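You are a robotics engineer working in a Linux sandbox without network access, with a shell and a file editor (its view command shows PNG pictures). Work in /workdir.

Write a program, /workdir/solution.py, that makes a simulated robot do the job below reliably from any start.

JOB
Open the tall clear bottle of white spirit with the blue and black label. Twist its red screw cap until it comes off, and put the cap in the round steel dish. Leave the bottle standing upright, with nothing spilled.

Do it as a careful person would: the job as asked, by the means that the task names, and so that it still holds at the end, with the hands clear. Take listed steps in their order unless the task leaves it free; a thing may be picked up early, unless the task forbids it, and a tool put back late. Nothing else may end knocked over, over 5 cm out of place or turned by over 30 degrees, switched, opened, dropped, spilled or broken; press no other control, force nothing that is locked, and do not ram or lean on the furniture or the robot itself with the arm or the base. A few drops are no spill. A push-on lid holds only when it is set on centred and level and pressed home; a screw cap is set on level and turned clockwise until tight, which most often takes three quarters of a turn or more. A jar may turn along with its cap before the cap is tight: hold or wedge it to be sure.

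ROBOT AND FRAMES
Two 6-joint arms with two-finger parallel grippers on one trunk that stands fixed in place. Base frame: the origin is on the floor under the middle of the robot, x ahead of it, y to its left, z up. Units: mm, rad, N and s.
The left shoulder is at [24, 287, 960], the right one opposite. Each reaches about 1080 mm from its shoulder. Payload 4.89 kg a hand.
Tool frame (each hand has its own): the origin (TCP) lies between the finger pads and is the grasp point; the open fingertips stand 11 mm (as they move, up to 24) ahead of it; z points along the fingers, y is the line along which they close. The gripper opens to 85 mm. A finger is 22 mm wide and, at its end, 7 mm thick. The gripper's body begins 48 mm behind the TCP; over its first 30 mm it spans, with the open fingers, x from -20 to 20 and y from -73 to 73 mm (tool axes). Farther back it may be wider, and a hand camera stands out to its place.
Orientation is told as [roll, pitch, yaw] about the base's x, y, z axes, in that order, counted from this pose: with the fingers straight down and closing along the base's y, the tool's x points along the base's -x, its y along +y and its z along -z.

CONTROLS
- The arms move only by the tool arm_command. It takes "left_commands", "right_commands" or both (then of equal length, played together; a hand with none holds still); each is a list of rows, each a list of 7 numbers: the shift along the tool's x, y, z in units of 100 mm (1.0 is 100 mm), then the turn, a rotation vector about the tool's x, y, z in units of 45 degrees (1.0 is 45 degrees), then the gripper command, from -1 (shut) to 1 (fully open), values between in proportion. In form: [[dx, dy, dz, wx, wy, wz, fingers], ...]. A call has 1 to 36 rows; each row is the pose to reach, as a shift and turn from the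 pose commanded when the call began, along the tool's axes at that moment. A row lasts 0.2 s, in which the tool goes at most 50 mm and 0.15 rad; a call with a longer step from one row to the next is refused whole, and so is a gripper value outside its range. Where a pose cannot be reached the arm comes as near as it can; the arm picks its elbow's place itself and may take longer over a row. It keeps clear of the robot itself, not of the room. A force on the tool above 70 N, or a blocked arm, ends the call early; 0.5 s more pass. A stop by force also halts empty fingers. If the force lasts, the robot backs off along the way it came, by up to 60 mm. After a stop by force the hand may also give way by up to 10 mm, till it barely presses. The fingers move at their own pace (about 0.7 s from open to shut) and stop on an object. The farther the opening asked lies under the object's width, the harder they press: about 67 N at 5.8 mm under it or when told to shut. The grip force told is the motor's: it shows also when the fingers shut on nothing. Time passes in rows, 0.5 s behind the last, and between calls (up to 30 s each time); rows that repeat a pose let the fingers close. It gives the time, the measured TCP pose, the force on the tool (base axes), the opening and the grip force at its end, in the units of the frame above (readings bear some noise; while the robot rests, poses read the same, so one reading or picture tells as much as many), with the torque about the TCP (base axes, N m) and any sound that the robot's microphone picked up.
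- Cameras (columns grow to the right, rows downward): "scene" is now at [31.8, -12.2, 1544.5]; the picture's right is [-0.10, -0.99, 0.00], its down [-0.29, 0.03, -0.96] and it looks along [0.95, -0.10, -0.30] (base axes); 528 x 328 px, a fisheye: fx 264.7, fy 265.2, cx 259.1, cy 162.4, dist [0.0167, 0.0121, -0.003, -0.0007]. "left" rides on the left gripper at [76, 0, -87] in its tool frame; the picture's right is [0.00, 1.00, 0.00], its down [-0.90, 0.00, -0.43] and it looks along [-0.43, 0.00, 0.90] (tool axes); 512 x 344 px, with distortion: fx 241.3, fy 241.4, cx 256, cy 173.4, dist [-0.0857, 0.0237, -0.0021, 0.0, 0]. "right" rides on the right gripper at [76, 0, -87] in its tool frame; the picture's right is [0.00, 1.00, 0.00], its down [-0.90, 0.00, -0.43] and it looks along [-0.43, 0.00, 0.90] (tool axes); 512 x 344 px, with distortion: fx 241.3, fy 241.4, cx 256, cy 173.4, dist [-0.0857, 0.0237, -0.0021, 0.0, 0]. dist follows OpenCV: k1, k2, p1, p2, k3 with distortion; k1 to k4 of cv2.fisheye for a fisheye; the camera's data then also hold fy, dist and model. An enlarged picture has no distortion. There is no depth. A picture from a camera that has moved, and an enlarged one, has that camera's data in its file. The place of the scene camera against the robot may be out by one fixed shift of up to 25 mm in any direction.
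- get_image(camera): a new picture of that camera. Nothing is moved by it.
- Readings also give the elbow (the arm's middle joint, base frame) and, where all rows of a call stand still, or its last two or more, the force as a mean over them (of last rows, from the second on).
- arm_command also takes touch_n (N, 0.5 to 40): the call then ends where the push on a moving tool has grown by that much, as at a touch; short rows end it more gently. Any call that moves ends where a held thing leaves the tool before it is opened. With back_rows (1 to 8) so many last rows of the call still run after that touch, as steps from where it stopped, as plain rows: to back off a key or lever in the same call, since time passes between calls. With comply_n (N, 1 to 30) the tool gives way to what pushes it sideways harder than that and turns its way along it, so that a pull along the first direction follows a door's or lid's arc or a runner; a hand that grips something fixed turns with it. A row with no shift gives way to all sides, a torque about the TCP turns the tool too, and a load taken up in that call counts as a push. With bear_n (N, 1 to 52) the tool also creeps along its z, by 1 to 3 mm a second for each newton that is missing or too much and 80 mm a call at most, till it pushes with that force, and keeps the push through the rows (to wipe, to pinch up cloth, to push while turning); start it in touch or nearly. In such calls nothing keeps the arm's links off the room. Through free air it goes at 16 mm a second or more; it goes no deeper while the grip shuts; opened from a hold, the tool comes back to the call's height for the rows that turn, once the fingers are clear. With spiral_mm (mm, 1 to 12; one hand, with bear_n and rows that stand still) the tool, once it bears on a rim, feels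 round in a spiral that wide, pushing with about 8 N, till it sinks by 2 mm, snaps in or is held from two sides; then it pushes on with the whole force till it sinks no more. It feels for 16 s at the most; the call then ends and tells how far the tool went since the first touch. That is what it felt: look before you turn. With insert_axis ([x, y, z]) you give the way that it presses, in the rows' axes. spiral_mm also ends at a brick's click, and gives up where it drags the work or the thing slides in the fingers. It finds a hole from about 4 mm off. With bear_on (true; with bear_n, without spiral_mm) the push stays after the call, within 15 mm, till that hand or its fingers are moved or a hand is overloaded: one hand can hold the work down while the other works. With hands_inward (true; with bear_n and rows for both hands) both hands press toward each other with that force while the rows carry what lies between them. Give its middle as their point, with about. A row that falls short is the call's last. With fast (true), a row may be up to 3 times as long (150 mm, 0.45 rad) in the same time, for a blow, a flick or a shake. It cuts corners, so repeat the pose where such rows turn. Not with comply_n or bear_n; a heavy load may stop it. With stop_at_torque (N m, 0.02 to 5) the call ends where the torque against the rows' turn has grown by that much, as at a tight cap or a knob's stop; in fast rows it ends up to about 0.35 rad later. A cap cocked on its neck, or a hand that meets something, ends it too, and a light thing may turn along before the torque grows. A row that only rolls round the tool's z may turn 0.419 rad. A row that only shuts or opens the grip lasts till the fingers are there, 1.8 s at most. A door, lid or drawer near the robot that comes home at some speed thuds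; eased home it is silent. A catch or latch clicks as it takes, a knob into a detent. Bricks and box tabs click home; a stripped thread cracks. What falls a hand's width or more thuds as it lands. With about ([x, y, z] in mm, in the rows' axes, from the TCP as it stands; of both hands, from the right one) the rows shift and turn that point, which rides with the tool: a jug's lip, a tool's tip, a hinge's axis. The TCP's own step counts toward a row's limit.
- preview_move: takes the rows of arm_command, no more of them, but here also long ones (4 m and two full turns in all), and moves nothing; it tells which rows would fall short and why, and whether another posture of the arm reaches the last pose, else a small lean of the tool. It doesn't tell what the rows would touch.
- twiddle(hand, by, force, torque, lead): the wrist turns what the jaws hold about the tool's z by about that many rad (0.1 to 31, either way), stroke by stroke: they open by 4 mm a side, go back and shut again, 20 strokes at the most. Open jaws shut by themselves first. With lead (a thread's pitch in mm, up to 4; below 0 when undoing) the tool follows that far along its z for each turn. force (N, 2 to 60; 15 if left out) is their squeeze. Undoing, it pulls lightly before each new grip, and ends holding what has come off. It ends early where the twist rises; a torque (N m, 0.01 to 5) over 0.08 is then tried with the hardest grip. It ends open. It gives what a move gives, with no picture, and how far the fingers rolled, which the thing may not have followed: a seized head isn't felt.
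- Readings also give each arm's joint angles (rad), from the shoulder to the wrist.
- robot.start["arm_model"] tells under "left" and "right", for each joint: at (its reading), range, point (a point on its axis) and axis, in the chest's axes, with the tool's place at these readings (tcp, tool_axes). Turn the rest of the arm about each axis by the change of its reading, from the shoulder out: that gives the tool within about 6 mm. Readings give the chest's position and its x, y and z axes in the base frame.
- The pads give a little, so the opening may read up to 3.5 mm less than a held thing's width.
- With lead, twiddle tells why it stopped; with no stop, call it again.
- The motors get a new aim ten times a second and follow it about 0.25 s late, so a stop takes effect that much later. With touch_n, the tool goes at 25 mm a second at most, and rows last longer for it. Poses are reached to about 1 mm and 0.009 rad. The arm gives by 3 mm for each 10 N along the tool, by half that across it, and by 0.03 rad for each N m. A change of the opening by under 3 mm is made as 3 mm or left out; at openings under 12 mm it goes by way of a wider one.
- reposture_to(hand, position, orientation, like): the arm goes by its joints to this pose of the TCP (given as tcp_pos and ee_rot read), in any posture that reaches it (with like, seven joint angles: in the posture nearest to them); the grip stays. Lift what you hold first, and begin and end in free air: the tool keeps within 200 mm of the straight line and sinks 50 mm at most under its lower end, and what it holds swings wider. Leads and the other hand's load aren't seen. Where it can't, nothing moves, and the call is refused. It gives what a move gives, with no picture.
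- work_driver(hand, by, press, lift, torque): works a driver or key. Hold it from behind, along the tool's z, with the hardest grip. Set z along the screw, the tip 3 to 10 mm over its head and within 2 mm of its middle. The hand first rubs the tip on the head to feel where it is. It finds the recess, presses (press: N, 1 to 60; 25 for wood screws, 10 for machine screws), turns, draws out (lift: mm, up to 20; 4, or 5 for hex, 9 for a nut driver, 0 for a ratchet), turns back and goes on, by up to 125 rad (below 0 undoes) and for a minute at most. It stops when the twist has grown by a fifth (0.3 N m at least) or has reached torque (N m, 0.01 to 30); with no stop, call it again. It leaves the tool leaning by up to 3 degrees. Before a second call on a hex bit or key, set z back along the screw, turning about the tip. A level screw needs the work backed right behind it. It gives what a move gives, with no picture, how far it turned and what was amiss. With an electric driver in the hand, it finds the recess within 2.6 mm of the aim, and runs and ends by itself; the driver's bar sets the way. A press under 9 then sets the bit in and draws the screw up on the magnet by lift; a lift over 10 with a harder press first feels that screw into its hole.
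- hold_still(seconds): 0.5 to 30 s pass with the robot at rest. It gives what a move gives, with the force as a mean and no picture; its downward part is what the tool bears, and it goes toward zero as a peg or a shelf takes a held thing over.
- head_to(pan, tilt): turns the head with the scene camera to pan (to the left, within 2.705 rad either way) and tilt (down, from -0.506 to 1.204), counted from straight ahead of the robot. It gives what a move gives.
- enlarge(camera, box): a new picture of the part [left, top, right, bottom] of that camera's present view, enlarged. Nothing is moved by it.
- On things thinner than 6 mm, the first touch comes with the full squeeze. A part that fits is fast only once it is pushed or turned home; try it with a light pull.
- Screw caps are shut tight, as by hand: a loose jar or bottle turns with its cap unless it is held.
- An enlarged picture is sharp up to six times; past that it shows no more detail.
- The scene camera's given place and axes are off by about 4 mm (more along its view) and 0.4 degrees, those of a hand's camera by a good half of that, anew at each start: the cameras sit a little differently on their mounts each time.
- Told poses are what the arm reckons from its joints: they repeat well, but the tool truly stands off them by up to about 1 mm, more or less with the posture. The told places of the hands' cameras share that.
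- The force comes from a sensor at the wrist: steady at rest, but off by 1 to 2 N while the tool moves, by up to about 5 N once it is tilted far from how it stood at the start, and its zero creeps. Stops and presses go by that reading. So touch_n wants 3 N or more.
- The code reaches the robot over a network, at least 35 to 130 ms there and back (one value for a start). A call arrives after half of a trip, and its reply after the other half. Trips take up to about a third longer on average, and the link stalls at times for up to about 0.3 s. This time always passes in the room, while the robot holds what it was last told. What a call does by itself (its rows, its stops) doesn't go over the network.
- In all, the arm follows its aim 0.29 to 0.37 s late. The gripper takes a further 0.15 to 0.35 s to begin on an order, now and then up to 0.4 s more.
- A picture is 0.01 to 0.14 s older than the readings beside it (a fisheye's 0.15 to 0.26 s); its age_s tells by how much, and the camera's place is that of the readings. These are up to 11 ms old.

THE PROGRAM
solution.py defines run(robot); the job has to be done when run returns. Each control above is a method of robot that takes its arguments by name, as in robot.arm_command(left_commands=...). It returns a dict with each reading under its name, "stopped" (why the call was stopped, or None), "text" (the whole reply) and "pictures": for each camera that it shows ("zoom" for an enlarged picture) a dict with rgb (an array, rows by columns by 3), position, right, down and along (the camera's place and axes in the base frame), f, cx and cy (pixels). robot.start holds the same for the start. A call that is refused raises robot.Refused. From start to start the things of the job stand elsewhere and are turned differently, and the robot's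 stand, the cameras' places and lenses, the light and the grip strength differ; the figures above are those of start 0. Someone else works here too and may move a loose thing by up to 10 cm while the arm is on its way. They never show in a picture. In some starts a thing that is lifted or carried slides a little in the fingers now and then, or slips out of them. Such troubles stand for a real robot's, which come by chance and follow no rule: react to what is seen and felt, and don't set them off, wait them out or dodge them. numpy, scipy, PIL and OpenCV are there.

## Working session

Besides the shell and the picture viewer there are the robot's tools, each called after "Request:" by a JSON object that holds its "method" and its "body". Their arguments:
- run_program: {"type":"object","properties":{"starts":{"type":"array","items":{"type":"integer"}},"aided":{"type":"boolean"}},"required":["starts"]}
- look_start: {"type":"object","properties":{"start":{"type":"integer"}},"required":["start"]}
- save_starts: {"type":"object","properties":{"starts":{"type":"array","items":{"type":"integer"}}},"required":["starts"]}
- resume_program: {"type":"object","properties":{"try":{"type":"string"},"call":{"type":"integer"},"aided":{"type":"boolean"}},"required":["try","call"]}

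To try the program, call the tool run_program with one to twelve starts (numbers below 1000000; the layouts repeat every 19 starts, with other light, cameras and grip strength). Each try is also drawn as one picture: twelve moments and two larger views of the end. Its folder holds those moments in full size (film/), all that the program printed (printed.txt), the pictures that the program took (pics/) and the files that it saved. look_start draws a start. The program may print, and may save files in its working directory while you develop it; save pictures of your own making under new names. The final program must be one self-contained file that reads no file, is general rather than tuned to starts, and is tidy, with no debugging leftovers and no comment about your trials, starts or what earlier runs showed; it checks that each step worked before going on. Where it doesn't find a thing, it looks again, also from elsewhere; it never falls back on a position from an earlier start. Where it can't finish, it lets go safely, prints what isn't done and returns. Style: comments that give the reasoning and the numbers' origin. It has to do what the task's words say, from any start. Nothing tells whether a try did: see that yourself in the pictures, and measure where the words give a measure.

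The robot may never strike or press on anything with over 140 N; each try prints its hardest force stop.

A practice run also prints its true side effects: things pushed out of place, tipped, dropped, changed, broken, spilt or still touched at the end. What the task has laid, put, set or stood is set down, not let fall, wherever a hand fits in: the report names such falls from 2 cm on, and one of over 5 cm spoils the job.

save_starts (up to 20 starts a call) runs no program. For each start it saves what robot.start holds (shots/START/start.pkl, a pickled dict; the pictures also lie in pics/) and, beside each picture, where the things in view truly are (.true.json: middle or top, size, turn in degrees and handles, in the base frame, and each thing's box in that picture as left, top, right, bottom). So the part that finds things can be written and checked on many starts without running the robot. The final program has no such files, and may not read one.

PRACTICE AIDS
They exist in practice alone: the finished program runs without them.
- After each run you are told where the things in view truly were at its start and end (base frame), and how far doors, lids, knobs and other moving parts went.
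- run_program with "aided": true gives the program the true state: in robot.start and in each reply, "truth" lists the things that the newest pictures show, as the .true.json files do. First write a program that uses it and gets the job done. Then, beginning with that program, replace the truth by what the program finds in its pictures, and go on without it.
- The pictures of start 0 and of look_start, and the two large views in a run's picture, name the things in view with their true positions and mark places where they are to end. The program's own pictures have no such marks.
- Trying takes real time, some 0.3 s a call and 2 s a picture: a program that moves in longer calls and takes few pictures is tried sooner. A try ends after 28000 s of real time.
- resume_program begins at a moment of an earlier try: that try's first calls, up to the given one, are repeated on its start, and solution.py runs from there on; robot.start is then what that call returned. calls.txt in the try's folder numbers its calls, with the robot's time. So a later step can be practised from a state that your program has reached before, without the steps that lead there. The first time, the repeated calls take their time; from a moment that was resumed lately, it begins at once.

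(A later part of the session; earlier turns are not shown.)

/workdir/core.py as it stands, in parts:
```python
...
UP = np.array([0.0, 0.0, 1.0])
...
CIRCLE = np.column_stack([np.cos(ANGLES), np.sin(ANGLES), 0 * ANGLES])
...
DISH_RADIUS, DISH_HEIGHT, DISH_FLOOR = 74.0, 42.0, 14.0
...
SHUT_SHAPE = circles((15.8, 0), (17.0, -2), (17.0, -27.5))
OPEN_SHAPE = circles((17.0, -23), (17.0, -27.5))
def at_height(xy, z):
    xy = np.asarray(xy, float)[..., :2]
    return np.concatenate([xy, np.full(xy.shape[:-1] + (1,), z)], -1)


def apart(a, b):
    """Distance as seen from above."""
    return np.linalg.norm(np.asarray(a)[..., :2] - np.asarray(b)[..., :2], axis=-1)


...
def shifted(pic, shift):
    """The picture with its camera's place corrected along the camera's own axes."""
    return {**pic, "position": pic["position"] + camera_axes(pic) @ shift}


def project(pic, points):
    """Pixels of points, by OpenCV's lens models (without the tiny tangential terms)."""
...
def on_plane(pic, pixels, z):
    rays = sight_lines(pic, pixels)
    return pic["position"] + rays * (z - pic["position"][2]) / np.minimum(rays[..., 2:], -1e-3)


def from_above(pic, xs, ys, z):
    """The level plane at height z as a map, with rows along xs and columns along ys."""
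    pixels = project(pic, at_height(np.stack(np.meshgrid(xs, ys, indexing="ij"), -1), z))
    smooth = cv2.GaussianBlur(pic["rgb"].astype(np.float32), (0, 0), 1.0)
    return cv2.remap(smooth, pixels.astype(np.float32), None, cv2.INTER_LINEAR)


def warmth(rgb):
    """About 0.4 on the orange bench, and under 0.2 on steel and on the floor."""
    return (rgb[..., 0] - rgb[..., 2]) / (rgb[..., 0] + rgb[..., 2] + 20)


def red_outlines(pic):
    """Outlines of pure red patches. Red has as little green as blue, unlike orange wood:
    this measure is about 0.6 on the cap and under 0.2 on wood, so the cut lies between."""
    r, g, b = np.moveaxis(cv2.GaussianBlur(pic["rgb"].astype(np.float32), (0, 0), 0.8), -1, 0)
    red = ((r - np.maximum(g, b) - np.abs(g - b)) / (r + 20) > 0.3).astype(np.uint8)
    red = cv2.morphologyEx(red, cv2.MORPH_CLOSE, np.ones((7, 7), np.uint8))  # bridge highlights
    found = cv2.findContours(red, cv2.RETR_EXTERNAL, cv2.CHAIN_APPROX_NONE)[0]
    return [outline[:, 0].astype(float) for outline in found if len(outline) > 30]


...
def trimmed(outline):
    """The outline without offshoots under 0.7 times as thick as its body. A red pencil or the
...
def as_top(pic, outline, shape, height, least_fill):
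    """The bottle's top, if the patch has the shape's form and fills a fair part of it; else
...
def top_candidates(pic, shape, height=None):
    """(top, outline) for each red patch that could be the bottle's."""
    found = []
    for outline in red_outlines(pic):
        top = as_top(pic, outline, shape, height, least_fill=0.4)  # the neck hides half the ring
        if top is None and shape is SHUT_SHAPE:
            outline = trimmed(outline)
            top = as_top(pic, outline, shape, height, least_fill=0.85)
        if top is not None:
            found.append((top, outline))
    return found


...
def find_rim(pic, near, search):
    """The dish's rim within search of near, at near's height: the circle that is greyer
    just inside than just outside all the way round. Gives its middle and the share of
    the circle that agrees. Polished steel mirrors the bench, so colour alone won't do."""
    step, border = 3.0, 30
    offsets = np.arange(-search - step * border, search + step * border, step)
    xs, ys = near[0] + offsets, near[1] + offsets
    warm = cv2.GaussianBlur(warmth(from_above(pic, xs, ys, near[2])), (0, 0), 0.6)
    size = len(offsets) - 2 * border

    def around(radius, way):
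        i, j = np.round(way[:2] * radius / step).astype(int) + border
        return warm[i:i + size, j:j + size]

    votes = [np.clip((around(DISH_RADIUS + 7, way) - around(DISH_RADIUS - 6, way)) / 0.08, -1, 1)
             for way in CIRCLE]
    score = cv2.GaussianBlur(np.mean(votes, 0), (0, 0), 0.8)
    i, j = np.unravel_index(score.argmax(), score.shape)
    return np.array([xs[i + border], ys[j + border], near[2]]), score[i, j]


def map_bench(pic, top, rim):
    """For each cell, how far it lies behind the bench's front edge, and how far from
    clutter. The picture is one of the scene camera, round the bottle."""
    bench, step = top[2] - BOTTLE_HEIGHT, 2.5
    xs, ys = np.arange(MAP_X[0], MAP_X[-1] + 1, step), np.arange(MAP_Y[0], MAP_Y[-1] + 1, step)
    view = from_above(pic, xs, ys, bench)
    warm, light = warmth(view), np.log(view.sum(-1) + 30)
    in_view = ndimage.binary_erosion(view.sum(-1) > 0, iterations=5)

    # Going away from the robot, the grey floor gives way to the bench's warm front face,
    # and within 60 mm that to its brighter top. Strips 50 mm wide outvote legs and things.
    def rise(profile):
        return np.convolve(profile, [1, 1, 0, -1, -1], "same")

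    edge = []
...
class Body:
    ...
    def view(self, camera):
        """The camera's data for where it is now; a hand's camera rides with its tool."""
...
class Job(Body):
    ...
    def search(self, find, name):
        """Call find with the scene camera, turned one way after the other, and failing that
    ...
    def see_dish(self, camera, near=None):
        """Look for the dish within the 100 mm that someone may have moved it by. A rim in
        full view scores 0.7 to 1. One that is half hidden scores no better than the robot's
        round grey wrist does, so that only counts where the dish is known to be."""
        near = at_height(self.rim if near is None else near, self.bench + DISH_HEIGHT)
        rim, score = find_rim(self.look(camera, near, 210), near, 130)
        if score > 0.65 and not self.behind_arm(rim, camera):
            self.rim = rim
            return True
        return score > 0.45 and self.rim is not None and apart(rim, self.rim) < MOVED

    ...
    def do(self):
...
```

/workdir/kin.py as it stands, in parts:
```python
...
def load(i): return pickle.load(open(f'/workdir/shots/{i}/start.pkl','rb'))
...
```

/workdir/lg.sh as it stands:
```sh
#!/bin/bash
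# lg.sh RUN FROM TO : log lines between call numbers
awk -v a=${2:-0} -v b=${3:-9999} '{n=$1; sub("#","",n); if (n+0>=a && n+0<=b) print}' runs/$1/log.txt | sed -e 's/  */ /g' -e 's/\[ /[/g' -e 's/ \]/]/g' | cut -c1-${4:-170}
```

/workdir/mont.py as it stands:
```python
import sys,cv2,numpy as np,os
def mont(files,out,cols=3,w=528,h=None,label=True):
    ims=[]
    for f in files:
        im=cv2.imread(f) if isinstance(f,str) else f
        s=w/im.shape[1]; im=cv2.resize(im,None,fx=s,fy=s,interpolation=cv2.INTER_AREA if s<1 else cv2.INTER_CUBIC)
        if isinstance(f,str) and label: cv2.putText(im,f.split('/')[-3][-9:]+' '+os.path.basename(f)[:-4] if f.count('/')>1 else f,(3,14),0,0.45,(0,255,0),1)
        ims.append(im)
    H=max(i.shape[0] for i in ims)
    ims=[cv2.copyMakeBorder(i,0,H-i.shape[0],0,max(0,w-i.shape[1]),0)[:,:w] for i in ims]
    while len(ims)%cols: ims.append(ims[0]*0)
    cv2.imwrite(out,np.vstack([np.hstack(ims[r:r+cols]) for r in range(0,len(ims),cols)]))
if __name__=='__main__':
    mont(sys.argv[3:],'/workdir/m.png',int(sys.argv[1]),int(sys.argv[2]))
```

View /workdir/m.png

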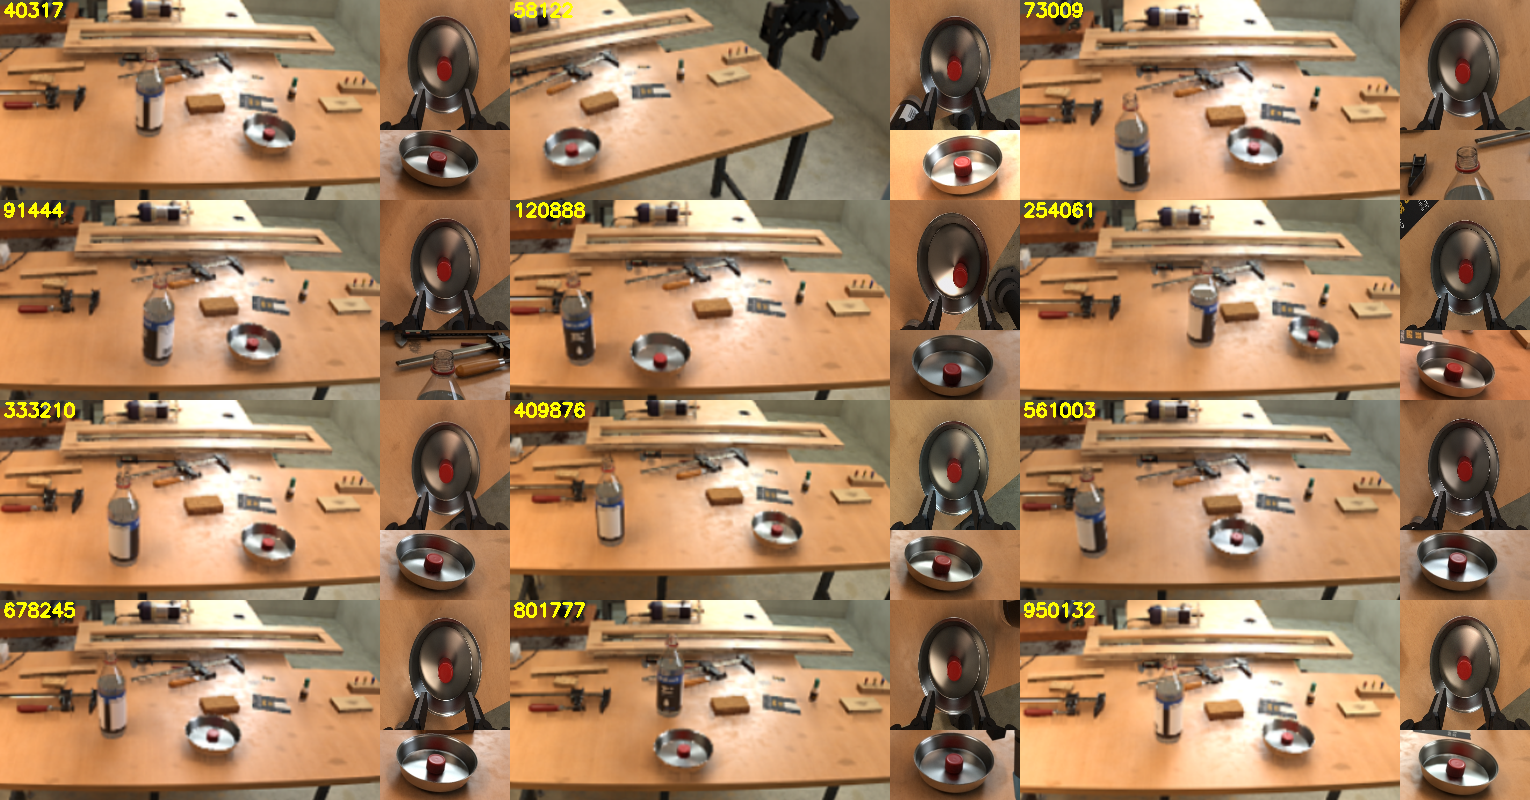

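```bash
cd /workdir; cat zp.py; python3 - <<'E'
import pickle,cv2,numpy as np
T=[]
for r,ns in (('029_start58122',(5,6,14,41,75,76,84,93,94)),('029_start254061',(120,123,125))):
    P=pickle.load(open(f'runs/{r}/dev.pkl','rb'))['pics']
    for n,cam,p,_,_ in P:
        if n in ns:
            a=cv2.resize(p['rgb'][...,::-1],(250,250),interpolation=cv2.INTER_AREA); cv2.putText(a,str(n),(2,16),0,.6,(255,0,0),2); T.append(a)
while len(T)%6: T.append(T[0]*0)
cv2.imwrite('m.png',np.vstack([np.hstack(T[i:i+6]) for i in range(0,len(T),6)]))
E
./lg.sh 029_start58122 84 200 120 | grep "dish" | head -20
```

```text
import sys,pickle,cv2,numpy as np
from mont import mont
import core
D=pickle.load(open(f'runs/{sys.argv[1]}/dev.pkl','rb'))
sel=[int(a) for a in sys.argv[2:]]
ims=[]
for n,cam,p,T,sh in D['pics']:
    if sel and not (n in sel if len(sel)!=2 else sel[0]<=n<=sel[1]): continue
    im=p['rgb'][...,::-1].copy()
    for o in core.red_outlines(p): cv2.polylines(im,[o.astype(np.int32)],True,(0,255,0),1)
    cv2.putText(im,f'{n} {cam}',(5,30),0,1.0,(0,255,255),2); ims.append(im)
c=min(len(ims),6 if len(ims)>12 else 4); mont(ims,'m.png',c,min(400,1500//c))
#84 see_dish(scene,[826.8 -148. 842.7]) -> False score 0.50 rim [819.7 -134. 846.8]
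#84 find_dish(scene) -> False score 0.50 rim [819.7 -134. 846.8]
#92 see_dish(scene,[823.8 -145. 842.7]) -> True score 0.56 rim [819.7 -134. 846.8]
#92 find_dish(scene) -> True score 0.56 rim [819.7 -134. 846.8]
#99 see_dish(scene) -> True score 0.56 rim [819.7 -134. 846.8]
#118 see_dish(scene) -> True score 0.57 rim [819.7 -134. 846.8]
#121 see_dish(scene) -> True score 0.57 rim [819.7 -134. 846.8]
#130 see_dish(scene) -> True score 0.57 rim [819.7 -134. 846.8]
#159 see_dish(scene) -> True score 0.51 rim [819.7 -134. 846.8]
#161 see_dish(right) -> True score 0.99 rim [824.7 -141. 842.7]
#163 see_dish(right) -> True score 0.62 rim [824.7 -141. 842.7]
#168 see_dish(right) -> True score 0.75 rim [820.7 -142. 842.7]
#169 cap_in_dish(right) -> True score 0.75 rim [820.7 -142. 842.7]
#174 see_dish(scene) -> True score 0.49 rim [820.7 -142. 842.7]
#177 see_dish(scene) -> True score 0.49 rim [820.7 -142. 842.7]
#180 see_dish(scene) -> True score 0.50 rim [820.7 -142. 842.7]
#188 see_dish(scene) -> True score 0.49 rim [820.7 -142. 842.7]
```

View /workdir/m.png

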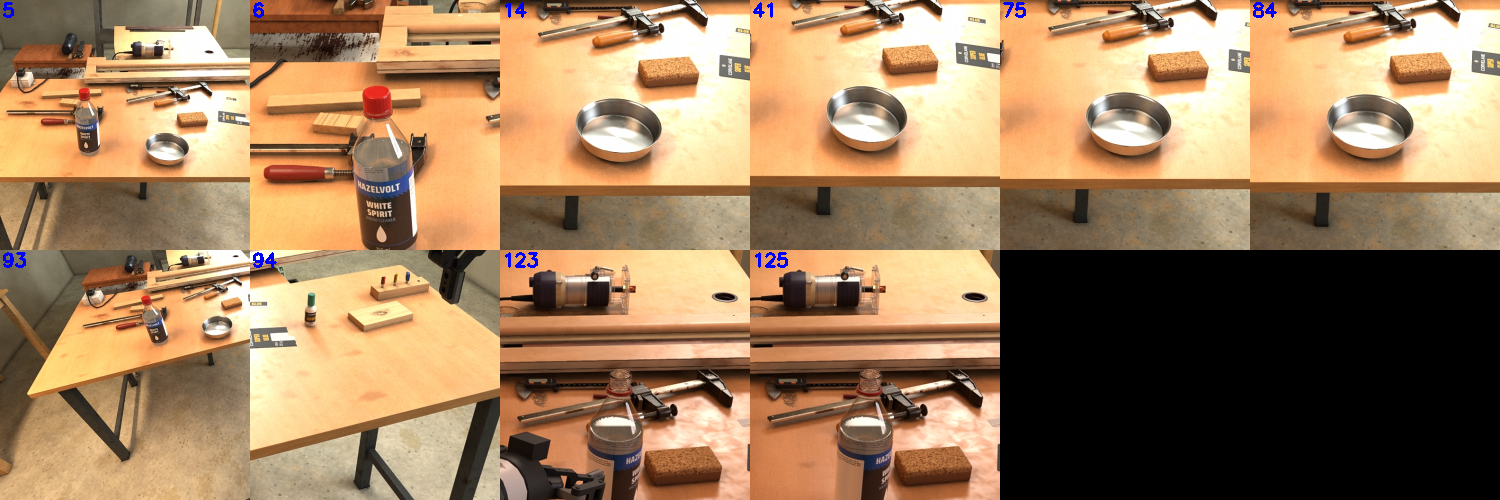

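```bash
cd /workdir; cat > t20.py <<'E'
import glob,pickle,numpy as np,cv2,core,re
from core import *
lay={}
for s in range(19):
    import json
    for f in glob.glob(f'shots/{s}/**/*scene*.true.json',recursive=True)+glob.glob(f'shots/{s}/*scene*.true.json'):
        t=json.load(open(f)); t=t['things'] if isinstance(t,dict) else t
        for x in t:
            if x['name']=='steel parts dish': lay[s]=np.array(x['centre'])
print(len(lay))
seen=set(); data=[]
for d in sorted(glob.glob('runs/0[12]*_start*/dev.pkl'),reverse=True):
    s=int(re.search(r'start(\d+)',d).group(1))
    if s in seen or s%19 not in lay: continue
    try: P=pickle.load(open(d,'rb'))['pics']
    except Exception: continue
    seen.add(s); rim=at_height(lay[s%19],842.)
    k=0
    for e in P:
        n,cam,p=e[:3]
        c=on_plane(p,np.array(p['rgb'].shape[1::-1])/2,842.)
        if n<14 and cam=='scene' and n>6 and not(800<p['f']<0):
            data.append((s,n,cam,p,rim,c,'first'))
        elif apart(c,rim)<45 and n>=14 and (cam!='scene' or k%3==0):
            data.append((s,n,cam,p,rim,c,'later'))
        if apart(c,rim)<45 and cam=='scene' and n>=14: k+=1
print(len(seen),len(data)); pickle.dump(data,open('dish.pkl','wb'))
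E
python3 t20.py; ls -la dish.pkl
```

```text
19
51 715
-rw-r--r-- 1 agent agent 536430326 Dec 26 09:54 dish.pkl
```

```bash
cd /workdir; cat > t21.py <<'E'
import pickle,numpy as np,cv2
from core import *
data=pickle.load(open('dish.pkl','rb'))
def maps(pic,near,search):
    step,border=3.0,30
    offsets=np.arange(-search-step*border,search+step*border,step)
    xs,ys=near[0]+offsets,near[1]+offsets
    v=from_above(pic,xs,ys,near[2]); size=len(offsets)-2*border
    out=[]
    for im in (warmth(v),np.log(v.sum(-1)+30),np.log(v[...,0]+10)):
        im=cv2.GaussianBlur(im,(0,0),0.6)
        def around(r,way):
            i,j=np.round(way[:2]*r/step).astype(int)+border
            return im[i:i+size,j:j+size]
        out.append(np.array([around(DISH_RADIUS+7,w)-around(DISH_RADIUS-6,w) for w in CIRCLE]))
    g=np.stack(np.meshgrid(xs[border:border+size],ys[border:border+size],indexing='ij'),-1)
    return out,g
F={'warm':lambda w,l,r:np.clip(w/.08,-1,1),
   'w.05':lambda w,l,r:np.clip(w/.05,-1,1),
   'sum.3':lambda w,l,r:np.clip(w/.08+l/.3,-1,1),
   'sum.6':lambda w,l,r:np.clip(w/.08+l/.6,-1,1),
   'sumr.4':lambda w,l,r:np.clip(w/.08+r/.4,-1,1),
   'pos.3':lambda w,l,r:np.clip(w/.08+np.maximum(l,0)/.3,-1,1),
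   'pos.5':lambda w,l,r:np.clip(w/.08+np.maximum(l,0)/.5,-1,1),
   }
R={k:[] for k in F}
for s,n,cam,p,rim,c,kind in data:
    search=250 if kind=='first' and apart(c,rim)>45 else 130
    (w,l,r),g=maps(p,at_height(c,842.),search)
    d=apart(g,rim)
    for k,f in F.items():
        sc=cv2.GaussianBlur(f(w,l,r).mean(0),(0,0),0.8)
        near=d<50
        t=sc[near].max() if d.min()<3 and apart(c,rim)<45 else np.nan
        e=d[near][sc[near].argmax()] if t==t else np.nan
        R[k].append((s,n,cam=='scene',kind=='first',t,sc[~near].max(),e))
pickle.dump(R,open('R.pkl','wb'))
for k,v in R.items():
    v=np.array(v,float); first=v[v[:,3]>0]; hand=v[v[:,2]==0]; later=v[(v[:,2]>0)&(v[:,3]==0)]
    q=lambda a,ps:np.round(np.nanpercentile(a,ps),2)
    print(k,'first true',q(first[:,4],[0,5,20,50]),'false',q(first[:,5],[50,95,100]),'| hand true',q(hand[:,4],[0,5,50]),'false',q(hand[:,5],[100]),'err',q(hand[:,6],[50,95,100]),'| later false',q(later[:,5],[95,100]),'err',q(later[later[:,4]>.65][:,6],[50,95,100]))
E
python3 t21.py
```

```text
warm first true [0.54 0.56 0.7  0.8 ] false [0.43 0.56 0.61] | hand true [0.54 0.63 0.86] false [0.48] err [2.75 5.51 8.3 ] | later false [0.51 0.59] err [17.42 33.84 39.08]
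w.05 first true [0.58 0.6  0.75 0.87] false [0.48 0.61 0.66] | hand true [0.57 0.64 0.87] false [0.54] err [2.98 6.62 8.3 ] | later false [0.59 0.64] err [18.14 33.58 39.09]
sum.3 first true [0.88 0.89 0.93 0.97] false [0.46 0.71 0.81] | hand true [0.61 0.66 0.84] false [0.59] err [ 4.8   8.66 12.18] | later false [0.58 0.7 ] err [14.64 29.28 37.23]
sum.6 first true [0.91 0.95 0.95 0.98] false [0.45 0.64 0.74] | hand true [0.59 0.64 0.85] false [0.55] err [3.94 6.92 8.97] | later false [0.53 0.6 ] err [16.23 31.56 38.95]
sumr.4 first true [0.95 0.97 0.98 0.99] false [0.48 0.68 0.8 ] | hand true [0.6  0.64 0.85] false [0.57] err [ 4.43  8.35 11.26] | later false [0.56 0.64] err [15.86 31.29 38.95]
pos.3 first true [0.99 0.99 0.99 1.  ] false [0.61 0.77 0.85] | hand true [0.68 0.72 0.93] false [0.66] err [ 3.71  7.74 10.36] | later false [0.76 0.86] err [16.12 31.53 45.66]
pos.5 first true [0.95 0.97 0.98 0.99] false [0.53 0.71 0.78] | hand true [0.64 0.69 0.92] false [0.62] err [3.21 7.05 9.33] | later false [0.65 0.73] err [16.53 31.56 39.08]
```

```bash
cd /workdir; python3 - <<'E'
s=open('t21.py').read()
a=s.index("F={"); b=s.index("R={k")
s=s[:a]+"F={'sum%.1f'%k:(lambda w,l,r,k=k:np.clip(w/.08+l/k,-1,1)) for k in (.6,.8,1.0,1.3)}\n"+s[b:]
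s=s.replace("R[k].append((s,n,cam=='scene',kind=='first',t,sc[~near].max(),e))","R[k].append((s,n,cam=='scene',kind=='first',t,sc[~near].max(),e,p['position'][2]))")
s+='''
    hi=hand[hand[:,7]>1100]; print('    hand high',len(hi),q(hi[:,4],[0,5,20,50]),'low',q(hand[hand[:,7]<=1100][:,4],[0,5,20,50]),'later true',q(later[:,4],[0,5,20,50]))
    o=np.argsort(-v[:,5])[:4]; print('    worst false',v[o][:,[0,1,5]].round(2).tolist())
'''
open('t21.py','w').write(s)
E
python3 t21.py
cat > t22.py <<'E'
import glob,pickle,numpy as np,cv2,re
from core import *
seen=set(); out=[]
for d in sorted(glob.glob('runs/0[12]*_start*/dev.pkl'),reverse=True):
    s=int(re.search(r'start(\d+)',d).group(1))
    if s in seen: continue
    try: P=pickle.load(open(d,'rb'))['pics']
    except Exception: continue
    seen.add(s); res={}
    for e in P:
        n,cam,p=e[:3]
        if cam in res and len(res[cam])>12: continue
        r,g,b=np.moveaxis(cv2.GaussianBlur(p['rgb'].astype(np.float32),(0,0),0.8),-1,0)
        m=(r-np.maximum(g,b)-np.abs(g-b))/(r+20)
        res.setdefault(cam,[]).append(np.percentile(m,[50,90]))
    out.append((s,*[np.max(res[c],0)[1] if c in res else np.nan for c in('scene','left','right')]))
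o=np.array(out); print(len(o))
for k in (1,2,3):
    i=np.argsort(-np.nan_to_num(o[:,k]))[:5]; print(k,np.nanpercentile(o[:,k],[50,90]).round(2),[(int(o[j,0]),round(o[j,k],2)) for j in i])
E
python3 t22.py; python3 zp.py 029_start254061 6 123 125 118
```

```text
sum0.6 first true [0.91 0.95 0.95 0.98] false [0.45 0.64 0.74] | hand true [0.59 0.64 0.85] false [0.55] err [3.94 6.92 8.97] | later false [0.53 0.6 ] err [16.23 31.56 38.95]
    hand high 50 [0.88 0.99 0.99 1.  ] low [0.59 0.63 0.66 0.7 ] later true [0.22 0.6  0.92 0.97]
    worst false [[3.0, 10.0, 0.74], [3.0, 9.0, 0.74], [212.0, 12.0, 0.71], [3.0, 13.0, 0.7]]
sum0.8 first true [0.89 0.92 0.92 0.97] false [0.44 0.62 0.7 ] | hand true [0.59 0.64 0.86] false [0.54] err [3.08 6.8  8.97] | later false [0.51 0.6 ] err [16.5  31.71 39.08]
    hand high 50 [0.88 0.99 0.99 1.  ] low [0.59 0.64 0.66 0.7 ] later true [0.22 0.6  0.9  0.95]
    worst false [[3.0, 10.0, 0.7], [3.0, 9.0, 0.7], [212.0, 12.0, 0.69], [8.0, 12.0, 0.68]]
sum1.0 first true [0.86 0.88 0.9  0.95] false [0.44 0.6  0.68] | hand true [0.59 0.64 0.86] false [0.53] err [2.98 6.68 8.97] | later false [0.51 0.59] err [16.79 32.15 39.08]
    hand high 50 [0.88 0.99 0.99 1.  ] low [0.59 0.63 0.66 0.71] later true [0.21 0.59 0.88 0.93]
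    worst false [[3.0, 10.0, 0.68], [212.0, 12.0, 0.68], [3.0, 9.0, 0.67], [212.0, 11.0, 0.67]]
sum1.3 first true [0.83 0.83 0.87 0.94] false [0.44 0.59 0.66] | hand true [0.58 0.64 0.85] false [0.52] err [2.75 6.42 8.97] | later false [0.5  0.59] err [17.25 32.88 39.08]
    hand high 50 [0.87 0.99 0.99 1.  ] low [0.58 0.63 0.66 0.72] later true [0.21 0.58 0.85 0.91]
    worst false [[212.0, 12.0, 0.66], [3.0, 9.0, 0.66], [212.0, 11.0, 0.66], [3.0, 10.0, 0.65]]
51
1 [0.1  0.16] [(1, np.float64(0.17)), (2205, np.float64(0.17)), (3212, np.float64(0.17)), (3, np.float64(0.17)), (424242, np.float64(0.17))]
2 [0.09 0.11] [(8, np.float64(0.22)), (101, np.float64(0.13)), (987654, np.float64(0.13)), (3, np.float64(0.12)), (73009, np.float64(0.11))]
3 [0.09 0.12] [(17, np.float64(0.15)), (8, np.float64(0.13)), (2, np.float64(0.13)), (12, np.float64(0.12)), (104, np.float64(0.12))]
```

View /workdir/m.png

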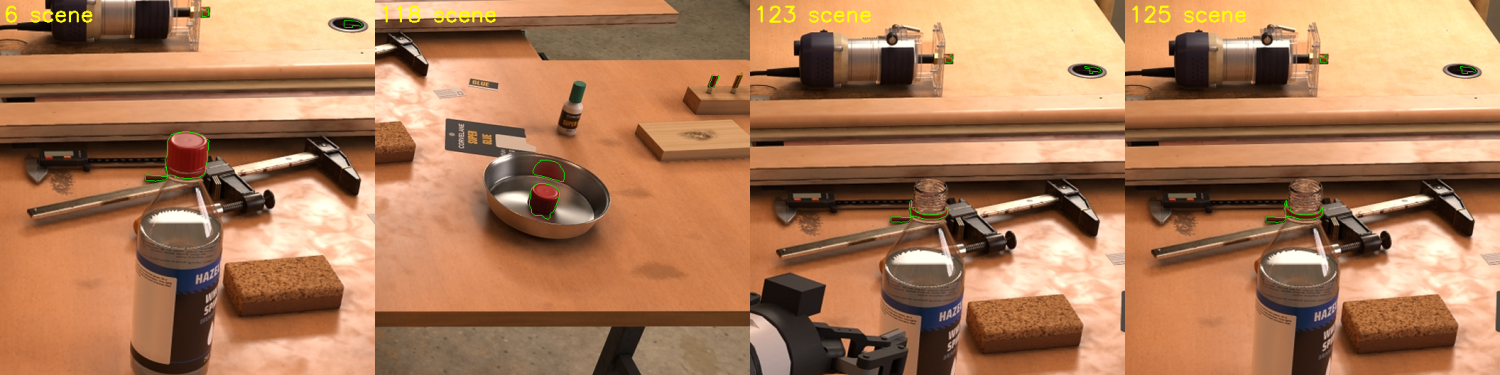

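```bash
cd /workdir; cp core.py core_v5.py; python3 - <<'E'
s=open('core.py').read()
def R(a,b):
    global s
    assert s.count(a)==1,(s.count(a),a)
    s=s.replace(a,b)
R('''def red_outlines(pic):
''','''def lightness(rgb):
    """Logarithmic, so that a step in it doesn't depend on the exposure."""
    return np.log(rgb.sum(-1) + 30)


def red_outlines(pic, cut=0.3):
''')
R("(r + 20) > 0.3).astype","(r + 20) > cut).astype")
R("warm, light = warmth(view), np.log(view.sum(-1) + 30)","warm, light = warmth(view), lightness(view)")
R('''    """(top, outline) for each red patch that could be the bottle's."""
    found = []
    for outline in red_outlines(pic):
        top = as_top(pic, outline, shape, height, least_fill=0.4)  # the neck hides half the ring
        if top is None and shape is SHUT_SHAPE:
            outline = trimmed(outline)
            top = as_top(pic, outline, shape, height, least_fill=0.85)
        if top is not None:
            found.append((top, outline))
    return found
''','''    """(top, outline) for each red patch that could be the bottle's. Deep shadows on the wood
    are reddish and may run into that patch; a stricter cut then parts them."""
    found = []
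    for cut in (0.3, 0.42):
        for outline in red_outlines(pic, cut):
            top = as_top(pic, outline, shape, height, least_fill=0.4)  # the neck hides half the ring
            if top is None and shape is SHUT_SHAPE:
                outline = trimmed(outline)
                top = as_top(pic, outline, shape, height, least_fill=0.85)
            if top is not None:
                found.append((top, outline))
        if found:
            break
    return found
''')
R('''    """The dish's rim within search of near, at near's height: the circle that is greyer
    just inside than just outside all the way round. Gives its middle and the share of
    the circle that agrees. Polished steel mirrors the bench, so colour alone won't do."""
''','''    """The dish's rim within search of near, at near's height: the circle that is greyer or
    darker just inside than just outside all the way round. Gives its middle and the share
    of the circle that agrees. Polished steel mirrors the bench and glare whitens the wood,
    so colour alone won't do. A full vote takes a fifth of the bench's warmth, or light
    that falls to a third."""
''')
R('''    warm = cv2.GaussianBlur(warmth(from_above(pic, xs, ys, near[2])), (0, 0), 0.6)
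''','''    view = from_above(pic, xs, ys, near[2])
    woody = cv2.GaussianBlur(warmth(view) / 0.08 + lightness(view), (0, 0), 0.6)
''')
R("        return warm[i:i + size, j:j + size]","        return woody[i:i + size, j:j + size]")
R('''    votes = [np.clip((around(DISH_RADIUS + 7, way) - around(DISH_RADIUS - 6, way)) / 0.08, -1, 1)
''','''    votes = [np.clip(around(DISH_RADIUS + 7, way) - around(DISH_RADIUS - 6, way), -1, 1)
''')
R('''full view scores 0.7 to 1. One that is half hidden scores no better than the robot's
        round grey wrist does, so that only counts where the dish is known to be."""''',
'''full view scores over 0.85. One that is half hidden scores no better than other round
        dark things do (up to 0.7), so that only counts where the dish is known to be."""''')
R("if score > 0.65 and","if score > 0.77 and")
open('core.py','w').write(s)
E
cat > t23.py <<'E'
import glob,pickle,numpy as np,re,sys
import core,core_v5
from core import *
from multiprocessing import Pool
def one(d):
    out=[]
    try: P=pickle.load(open(d,'rb'))['pics']
    except Exception: return out
    for e in P:
        if len(e)<5: return out
        n,cam,p,T,sh=e
        b=T.get('white spirit bottle')
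        if not b or cam!='scene' or not sh['scene'].any(): continue
        top=np.array(b['centre'])+[0,0,125]; p=shifted(p,sh['scene'])
        if np.linalg.norm(project(p,top-15*UP)-np.array(p['rgb'].shape[1::-1])/2)>40 or b['tilt']>2: continue
        shut='lid' in T and apart(T['lid']['centre'],top)<10 and abs(T['lid']['centre'][2]-top[2]+11)<3
        r=[]
        for M in (core_v5,core):
            C=M.top_candidates(p,M.SHUT_SHAPE if shut else M.OPEN_SHAPE,top[2])
            r.append(min([apart(t,top) for t,_ in C],default=np.nan))
        out.append((d[5:-8],n,shut,*r))
    return out
if __name__=='__main__':
    ds=sorted(glob.glob('runs/01[5-9]*_start*/dev.pkl')+glob.glob('runs/02[58]*_start*/dev.pkl'))
    with Pool(4) as pool: R=sum(pool.map(one,ds),[])
    for shut in (True,False):
        v=np.array([r[3:] for r in R if r[2]==shut]); print(shut,len(v),'missed',np.isnan(v).sum(0),'err',np.nanpercentile(v,[50,95,100],axis=0).round(1).T.tolist())
    print([(r[0],r[1],r[2],round(r[4],1)) for r in R if np.isnan(r[3]) and not np.isnan(r[4])])
    P=pickle.load(open('runs/029_start254061/dev.pkl','rb'))['pics']
    for n,cam,p,T,sh in P:
        if n in(123,125): print(n,[t.round(1) for t,_ in top_candidates(shifted(p,sh['scene']),OPEN_SHAPE,1046.)])
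    P=pickle.load(open('runs/029_start58122/dev.pkl','rb'))['pics']
    for n,cam,p,T,sh in P:
        if n in(14,75,174): print(n,find_rim(shifted(p,sh['scene']),np.array([823,-143,842.]),130))
E
timeout 550 python3 t23.py
```

```text
True 620 missed [4 0] err [[2.0, 5.2, 8.9], [2.0, 5.2, 8.9]]
False 318 missed [0 0] err [[1.8, 4.6, 6.9], [1.8, 4.6, 6.9]]
[('016_start1', 53, np.True_, np.float64(4.6)), ('016_start4', 147, np.True_, np.float64(1.9)), ('025_start4', 132, np.True_, np.float64(1.0)), ('025_start4', 138, np.True_, np.float64(1.2))]
123 [array([ 902.9, -138.4, 1046. ])]
125 [array([ 903.8, -138.6, 1046. ])]
14 (array([ 834., -150.,  842.]), np.float32(0.7592823))
75 (array([ 825., -147.,  842.]), np.float32(0.7645523))
174 (array([ 825., -144.,  842.]), np.float32(0.76979315))
```

```bash
cd /workdir; python3 - <<'E'
s=open('t21.py').read()
a=s.index("F={"); b=s.index("R={k")
s=s[:a]+'''F={'sum.6':lambda w,l,r:np.clip(w/.08+l/.6,-1,1),
 'sum.4':lambda w,l,r:np.clip(w/.08+l/.4,-1,1),
 'sumr.6':lambda w,l,r:np.clip(w/.08+r/.6,-1,1),
 'sumr.4':lambda w,l,r:np.clip(w/.08+r/.4,-1,1),
 'half r':lambda w,l,r:np.clip(w/.12+r/.6,-1,1),
 'half l':lambda w,l,r:np.clip(w/.12+l/.6,-1,1),
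 'q r':lambda w,l,r:np.clip(w/.16+r/.8,-1,1),
 'ronly':lambda w,l,r:np.clip(r/.3,-1,1),
}
'''+s[b:]
s=s[:s.index("    hi=hand")]+'''
    hi=hand[hand[:,7]>1100]; print('    glare',q(v[(v[:,0]==58122)&(v[:,2]>0),4],[0,50]),'hand high',q(hi[:,4],[0,5]),'err',q(hi[:,6],[50,100]))
'''
open('t21.py','w').write(s)
E
python3 t21.py | cut -c1-190
```

```text
sum.6 first true [0.91 0.95 0.95 0.98] false [0.45 0.64 0.74] | hand true [0.59 0.64 0.85] false [0.55] err [3.94 6.92 8.97] | later false [0.53 0.6 ] err [16.23 31.56 38.95]
    glare [0.87 0.88] hand high [0.88 0.99] err [2.69 8.97]
sum.4 first true [0.96 0.97 0.97 0.98] false [0.45 0.67 0.79] | hand true [0.6  0.65 0.85] false [0.55] err [ 4.41  8.36 11.26] | later false [0.54 0.64] err [15.48 30.55 38.95]
    glare [0.95 0.95] hand high [0.88 0.99] err [3.29 8.97]
sumr.6 first true [0.91 0.95 0.95 0.99] false [0.47 0.65 0.75] | hand true [0.59 0.64 0.86] false [0.57] err [3.45 7.39 8.97] | later false [0.54 0.62] err [16.39 31.56 39.06]
    glare [0.85 0.86] hand high [0.89 0.99] err [2.68 8.97]
sumr.4 first true [0.95 0.97 0.98 0.99] false [0.48 0.68 0.8 ] | hand true [0.6  0.64 0.85] false [0.57] err [ 4.43  8.35 11.26] | later false [0.56 0.64] err [15.86 31.29 38.95]
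    glare [0.92 0.93] hand high [0.89 0.99] err [3.19 8.97]
half r first true [0.92 0.94 0.96 0.97] false [0.41 0.61 0.72] | hand true [0.59 0.62 0.84] false [0.52] err [3.8  7.05 8.97] | later false [0.5  0.53] err [15.79 30.55 38.95]
    glare [0.89 0.9 ] hand high [0.86 0.98] err [2.69 8.97]
half l first true [0.91 0.92 0.93 0.96] false [0.39 0.61 0.7 ] | hand true [0.6  0.64 0.84] false [0.5] err [3.97 7.05 8.97] | later false [0.49 0.51] err [15.69 30.55 37.31]
    glare [0.9  0.92] hand high [0.85 0.96] err [2.78 8.97]
q r first true [0.89 0.9  0.92 0.94] false [0.37 0.56 0.65] | hand true [0.59 0.62 0.82] false [0.47] err [3.37 6.42 8.3 ] | later false [0.44 0.49] err [15.94 30.55 38.95]
    glare [0.84 0.86] hand high [0.83 0.95] err [2.5 7.2]
ronly first true [0.53 0.56 0.61 0.64] false [0.49 0.64 0.66] | hand true [0.53 0.61 0.73] false [0.69] err [ 6.75 10.64 17.7 ] | later false [0.55 0.64] err [27.44 45.59 48.75]
    glare [0.6  0.65] hand high [0.66 0.73] err [ 6.96 15.75]
```

```bash
cd /workdir; python3 - <<'E'
s=open('core.py').read()
def R(a,b):
    global s
    assert s.count(a)==1,(s.count(a),a)
    s=s.replace(a,b)
R("warmth(view) / 0.08 + lightness(view), (0, 0), 0.6)","warmth(view) / 0.12 + lightness(view) / 0.6, (0, 0), 0.6)")
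R('''so colour alone won't do. A full vote takes a fifth of the bench's warmth, or light
    that falls to a third."""''','''so colour alone won't do. A full vote takes a third of the bench's warmth, or about
    half of its light."""''')
R("if score > 0.77 and","if score > 0.75 and")
open('core.py','w').write(s)
E
awk 'length>100 {print FNR": "length": "$0}' core.py; python3 - <<'E'
import pickle
from core import *
P=pickle.load(open('runs/029_start58122/dev.pkl','rb'))['pics']
for n,cam,p,T,sh in P:
    if n in(14,75,174): print(n,find_rim(shifted(p,sh['scene']),np.array([823,-143,842.]),130))
E
rm dish.pkl
```

```text
300: 101:             top = as_top(pic, outline, shape, height, least_fill=0.4)  # the neck hides half the ring
14 (array([ 831., -147.,  842.]), np.float32(0.9125503))
75 (array([ 825., -144.,  842.]), np.float32(0.91330445))
174 (array([ 825., -141.,  842.]), np.float32(0.8987836))
```

Request:
{"method": "save_starts", "body": {"starts": [58122,7001,7002,7003,7004,7005,7006,7007,7008,7009,7010,7011,7012,7013,7014,7015,7016,7017,7018,7019]}}

```text
shots/58122: start.pkl, pics/000_scene.true.json, pics/000_right.true.json, pics/000_left.true.json
shots/7001: start.pkl, pics/000_scene.true.json, pics/000_right.true.json, pics/000_left.true.json
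shots/7002: start.pkl, pics/000_scene.true.json, pics/000_right.true.json, pics/000_left.true.json
shots/7003: start.pkl, pics/000_scene.true.json, pics/000_right.true.json, pics/000_left.true.json
shots/7004: start.pkl, pics/000_scene.true.json, pics/000_right.true.json, pics/000_left.true.json
shots/7005: start.pkl, pics/000_scene.true.json, pics/000_right.true.json, pics/000_left.true.json
shots/7006: start.pkl, pics/000_scene.true.json, pics/000_right.true.json, pics/000_left.true.json
shots/7007: start.pkl, pics/000_scene.true.json, pics/000_right.true.json, pics/000_left.true.json
shots/7008: start.pkl, pics/000_scene.true.json, pics/000_right.true.json, pics/000_left.true.json
shots/7009: start.pkl, pics/000_scene.true.json, pics/000_right.true.json, pics/000_left.true.json
shots/7010: start.pkl, pics/000_scene.true.json, pics/000_right.true.json, pics/000_left.true.json
shots/7011: start.pkl, pics/000_scene.true.json, pics/000_right.true.json, pics/000_left.true.json
shots/7012: start.pkl, pics/000_scene.true.json, pics/000_right.true.json, pics/000_left.true.json
shots/7013: start.pkl, pics/000_scene.true.json, pics/000_right.true.json, pics/000_left.true.json
shots/7014: start.pkl, pics/000_scene.true.json, pics/000_right.true.json, pics/000_left.true.json
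shots/7015: start.pkl, pics/000_scene.true.json, pics/000_right.true.json, pics/000_left.true.json
shots/7016: start.pkl, pics/000_scene.true.json, pics/000_right.true.json, pics/000_left.true.json
shots/7017: start.pkl, pics/000_scene.true.json, pics/000_right.true.json, pics/000_left.true.json
shots/7018: start.pkl, pics/000_scene.true.json, pics/000_right.true.json, pics/000_left.true.json
shots/7019: start.pkl, pics/000_scene.true.json, pics/000_right.true.json, pics/000_left.true.json
```

Request:
{"method": "save_starts", "body": {"starts": [7020,7021,7022,7023,7024,7025,7026,7027,7028,7029,7030,7031,7032,7033,7034,7035,7036,7037,7038,7039]}}

```text
shots/7020: start.pkl, pics/000_scene.true.json, pics/000_right.true.json, pics/000_left.true.json
shots/7021: start.pkl, pics/000_scene.true.json, pics/000_right.true.json, pics/000_left.true.json
shots/7022: start.pkl, pics/000_scene.true.json, pics/000_right.true.json, pics/000_left.true.json
shots/7023: start.pkl, pics/000_scene.true.json, pics/000_right.true.json, pics/000_left.true.json
shots/7024: start.pkl, pics/000_scene.true.json, pics/000_right.true.json, pics/000_left.true.json
shots/7025: start.pkl, pics/000_scene.true.json, pics/000_right.true.json, pics/000_left.true.json
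shots/7026: start.pkl, pics/000_scene.true.json, pics/000_right.true.json, pics/000_left.true.json
shots/7027: start.pkl, pics/000_scene.true.json, pics/000_right.true.json, pics/000_left.true.json
shots/7028: start.pkl, pics/000_scene.true.json, pics/000_right.true.json, pics/000_left.true.json
shots/7029: start.pkl, pics/000_scene.true.json, pics/000_right.true.json, pics/000_left.true.json
shots/7030: start.pkl, pics/000_scene.true.json, pics/000_right.true.json, pics/000_left.true.json
shots/7031: start.pkl, pics/000_scene.true.json, pics/000_right.true.json, pics/000_left.true.json
shots/7032: start.pkl, pics/000_scene.true.json, pics/000_right.true.json, pics/000_left.true.json
shots/7033: start.pkl, pics/000_scene.true.json, pics/000_right.true.json, pics/000_left.true.json
shots/7034: start.pkl, pics/000_scene.true.json, pics/000_right.true.json, pics/000_left.true.json
shots/7035: start.pkl, pics/000_scene.true.json, pics/000_right.true.json, pics/000_left.true.json
shots/7036: start.pkl, pics/000_scene.true.json, pics/000_right.true.json, pics/000_left.true.json
shots/7037: start.pkl, pics/000_scene.true.json, pics/000_right.true.json, pics/000_left.true.json
shots/7038: start.pkl, pics/000_scene.true.json, pics/000_right.true.json, pics/000_left.true.json
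shots/7039: start.pkl, pics/000_scene.true.json, pics/000_right.true.json, pics/000_left.true.json
```

Request:
{"method": "save_starts", "body": {"starts": [7040,7041,7042,7043,7044,7045,7046,7047,7048,7049,7050,7051,7052,7053,7054,7055,7056,7057,7058,7059]}}

```text
shots/7040: start.pkl, pics/000_scene.true.json, pics/000_right.true.json, pics/000_left.true.json
shots/7041: start.pkl, pics/000_scene.true.json, pics/000_right.true.json, pics/000_left.true.json
shots/7042: start.pkl, pics/000_scene.true.json, pics/000_right.true.json, pics/000_left.true.json
shots/7043: start.pkl, pics/000_scene.true.json, pics/000_right.true.json, pics/000_left.true.json
shots/7044: start.pkl, pics/000_scene.true.json, pics/000_right.true.json, pics/000_left.true.json
shots/7045: start.pkl, pics/000_scene.true.json, pics/000_right.true.json, pics/000_left.true.json
shots/7046: start.pkl, pics/000_scene.true.json, pics/000_right.true.json, pics/000_left.true.json
shots/7047: start.pkl, pics/000_scene.true.json, pics/000_right.true.json, pics/000_left.true.json
shots/7048: start.pkl, pics/000_scene.true.json, pics/000_right.true.json, pics/000_left.true.json
shots/7049: start.pkl, pics/000_scene.true.json, pics/000_right.true.json, pics/000_left.true.json
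shots/7050: start.pkl, pics/000_scene.true.json, pics/000_right.true.json, pics/000_left.true.json
shots/7051: start.pkl, pics/000_scene.true.json, pics/000_right.true.json, pics/000_left.true.json
shots/7052: start.pkl, pics/000_scene.true.json, pics/000_right.true.json, pics/000_left.true.json
shots/7053: start.pkl, pics/000_scene.true.json, pics/000_right.true.json, pics/000_left.true.json
shots/7054: start.pkl, pics/000_scene.true.json, pics/000_right.true.json, pics/000_left.true.json
shots/7055: start.pkl, pics/000_scene.true.json, pics/000_right.true.json, pics/000_left.true.json
shots/7056: start.pkl, pics/000_scene.true.json, pics/000_right.true.json, pics/000_left.true.json
shots/7057: start.pkl, pics/000_scene.true.json, pics/000_right.true.json, pics/000_left.true.json
shots/7058: start.pkl, pics/000_scene.true.json, pics/000_right.true.json, pics/000_left.true.json
shots/7059: start.pkl, pics/000_scene.true.json, pics/000_right.true.json, pics/000_left.true.json
```

Request:
{"method": "save_starts", "body": {"starts": [7060,7061,7062,7063,7064,7065,7066,7067,7068,7069,7070,7071,7072,7073,7074,7075,7076,7077,7078,7079]}}

```text
shots/7060: start.pkl, pics/000_scene.true.json, pics/000_right.true.json, pics/000_left.true.json
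shots/7061: start.pkl, pics/000_scene.true.json, pics/000_right.true.json, pics/000_left.true.json
shots/7062: start.pkl, pics/000_scene.true.json, pics/000_right.true.json, pics/000_left.true.json
shots/7063: start.pkl, pics/000_scene.true.json, pics/000_right.true.json, pics/000_left.true.json
shots/7064: start.pkl, pics/000_scene.true.json, pics/000_right.true.json, pics/000_left.true.json
shots/7065: start.pkl, pics/000_scene.true.json, pics/000_right.true.json, pics/000_left.true.json
shots/7066: start.pkl, pics/000_scene.true.json, pics/000_right.true.json, pics/000_left.true.json
shots/7067: start.pkl, pics/000_scene.true.json, pics/000_right.true.json, pics/000_left.true.json
shots/7068: start.pkl, pics/000_scene.true.json, pics/000_right.true.json, pics/000_left.true.json
shots/7069: start.pkl, pics/000_scene.true.json, pics/000_right.true.json, pics/000_left.true.json
shots/7070: start.pkl, pics/000_scene.true.json, pics/000_right.true.json, pics/000_left.true.json
shots/7071: start.pkl, pics/000_scene.true.json, pics/000_right.true.json, pics/000_left.true.json
shots/7072: start.pkl, pics/000_scene.true.json, pics/000_right.true.json, pics/000_left.true.json
shots/7073: start.pkl, pics/000_scene.true.json, pics/000_right.true.json, pics/000_left.true.json
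shots/7074: start.pkl, pics/000_scene.true.json, pics/000_right.true.json, pics/000_left.true.json
shots/7075: start.pkl, pics/000_scene.true.json, pics/000_right.true.json, pics/000_left.true.json
shots/7076: start.pkl, pics/000_scene.true.json, pics/000_right.true.json, pics/000_left.true.json
shots/7077: start.pkl, pics/000_scene.true.json, pics/000_right.true.json, pics/000_left.true.json
shots/7078: start.pkl, pics/000_scene.true.json, pics/000_right.true.json, pics/000_left.true.json
shots/7079: start.pkl, pics/000_scene.true.json, pics/000_right.true.json, pics/000_left.true.json
```

Request:
{"method": "save_starts", "body": {"starts": [7080,7081,7082,7083,7084,7085,7086,7087,7088,7089,7090,7091,7092,7093,7094,7095,7096,7097,7098,7099]}}

```text
shots/7080: start.pkl, pics/000_scene.true.json, pics/000_right.true.json, pics/000_left.true.json
shots/7081: start.pkl, pics/000_scene.true.json, pics/000_right.true.json, pics/000_left.true.json
shots/7082: start.pkl, pics/000_scene.true.json, pics/000_right.true.json, pics/000_left.true.json
shots/7083: start.pkl, pics/000_scene.true.json, pics/000_right.true.json, pics/000_left.true.json
shots/7084: start.pkl, pics/000_scene.true.json, pics/000_right.true.json, pics/000_left.true.json
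shots/7085: start.pkl, pics/000_scene.true.json, pics/000_right.true.json, pics/000_left.true.json
shots/7086: start.pkl, pics/000_scene.true.json, pics/000_right.true.json, pics/000_left.true.json
shots/7087: start.pkl, pics/000_scene.true.json, pics/000_right.true.json, pics/000_left.true.json
shots/7088: start.pkl, pics/000_scene.true.json, pics/000_right.true.json, pics/000_left.true.json
shots/7089: start.pkl, pics/000_scene.true.json, pics/000_right.true.json, pics/000_left.true.json
shots/7090: start.pkl, pics/000_scene.true.json, pics/000_right.true.json, pics/000_left.true.json
shots/7091: start.pkl, pics/000_scene.true.json, pics/000_right.true.json, pics/000_left.true.json
shots/7092: start.pkl, pics/000_scene.true.json, pics/000_right.true.json, pics/000_left.true.json
shots/7093: start.pkl, pics/000_scene.true.json, pics/000_right.true.json, pics/000_left.true.json
shots/7094: start.pkl, pics/000_scene.true.json, pics/000_right.true.json, pics/000_left.true.json
shots/7095: start.pkl, pics/000_scene.true.json, pics/000_right.true.json, pics/000_left.true.json
shots/7096: start.pkl, pics/000_scene.true.json, pics/000_right.true.json, pics/000_left.true.json
shots/7097: start.pkl, pics/000_scene.true.json, pics/000_right.true.json, pics/000_left.true.json
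shots/7098: start.pkl, pics/000_scene.true.json, pics/000_right.true.json, pics/000_left.true.json
shots/7099: start.pkl, pics/000_scene.true.json, pics/000_right.true.json, pics/000_left.true.json
```

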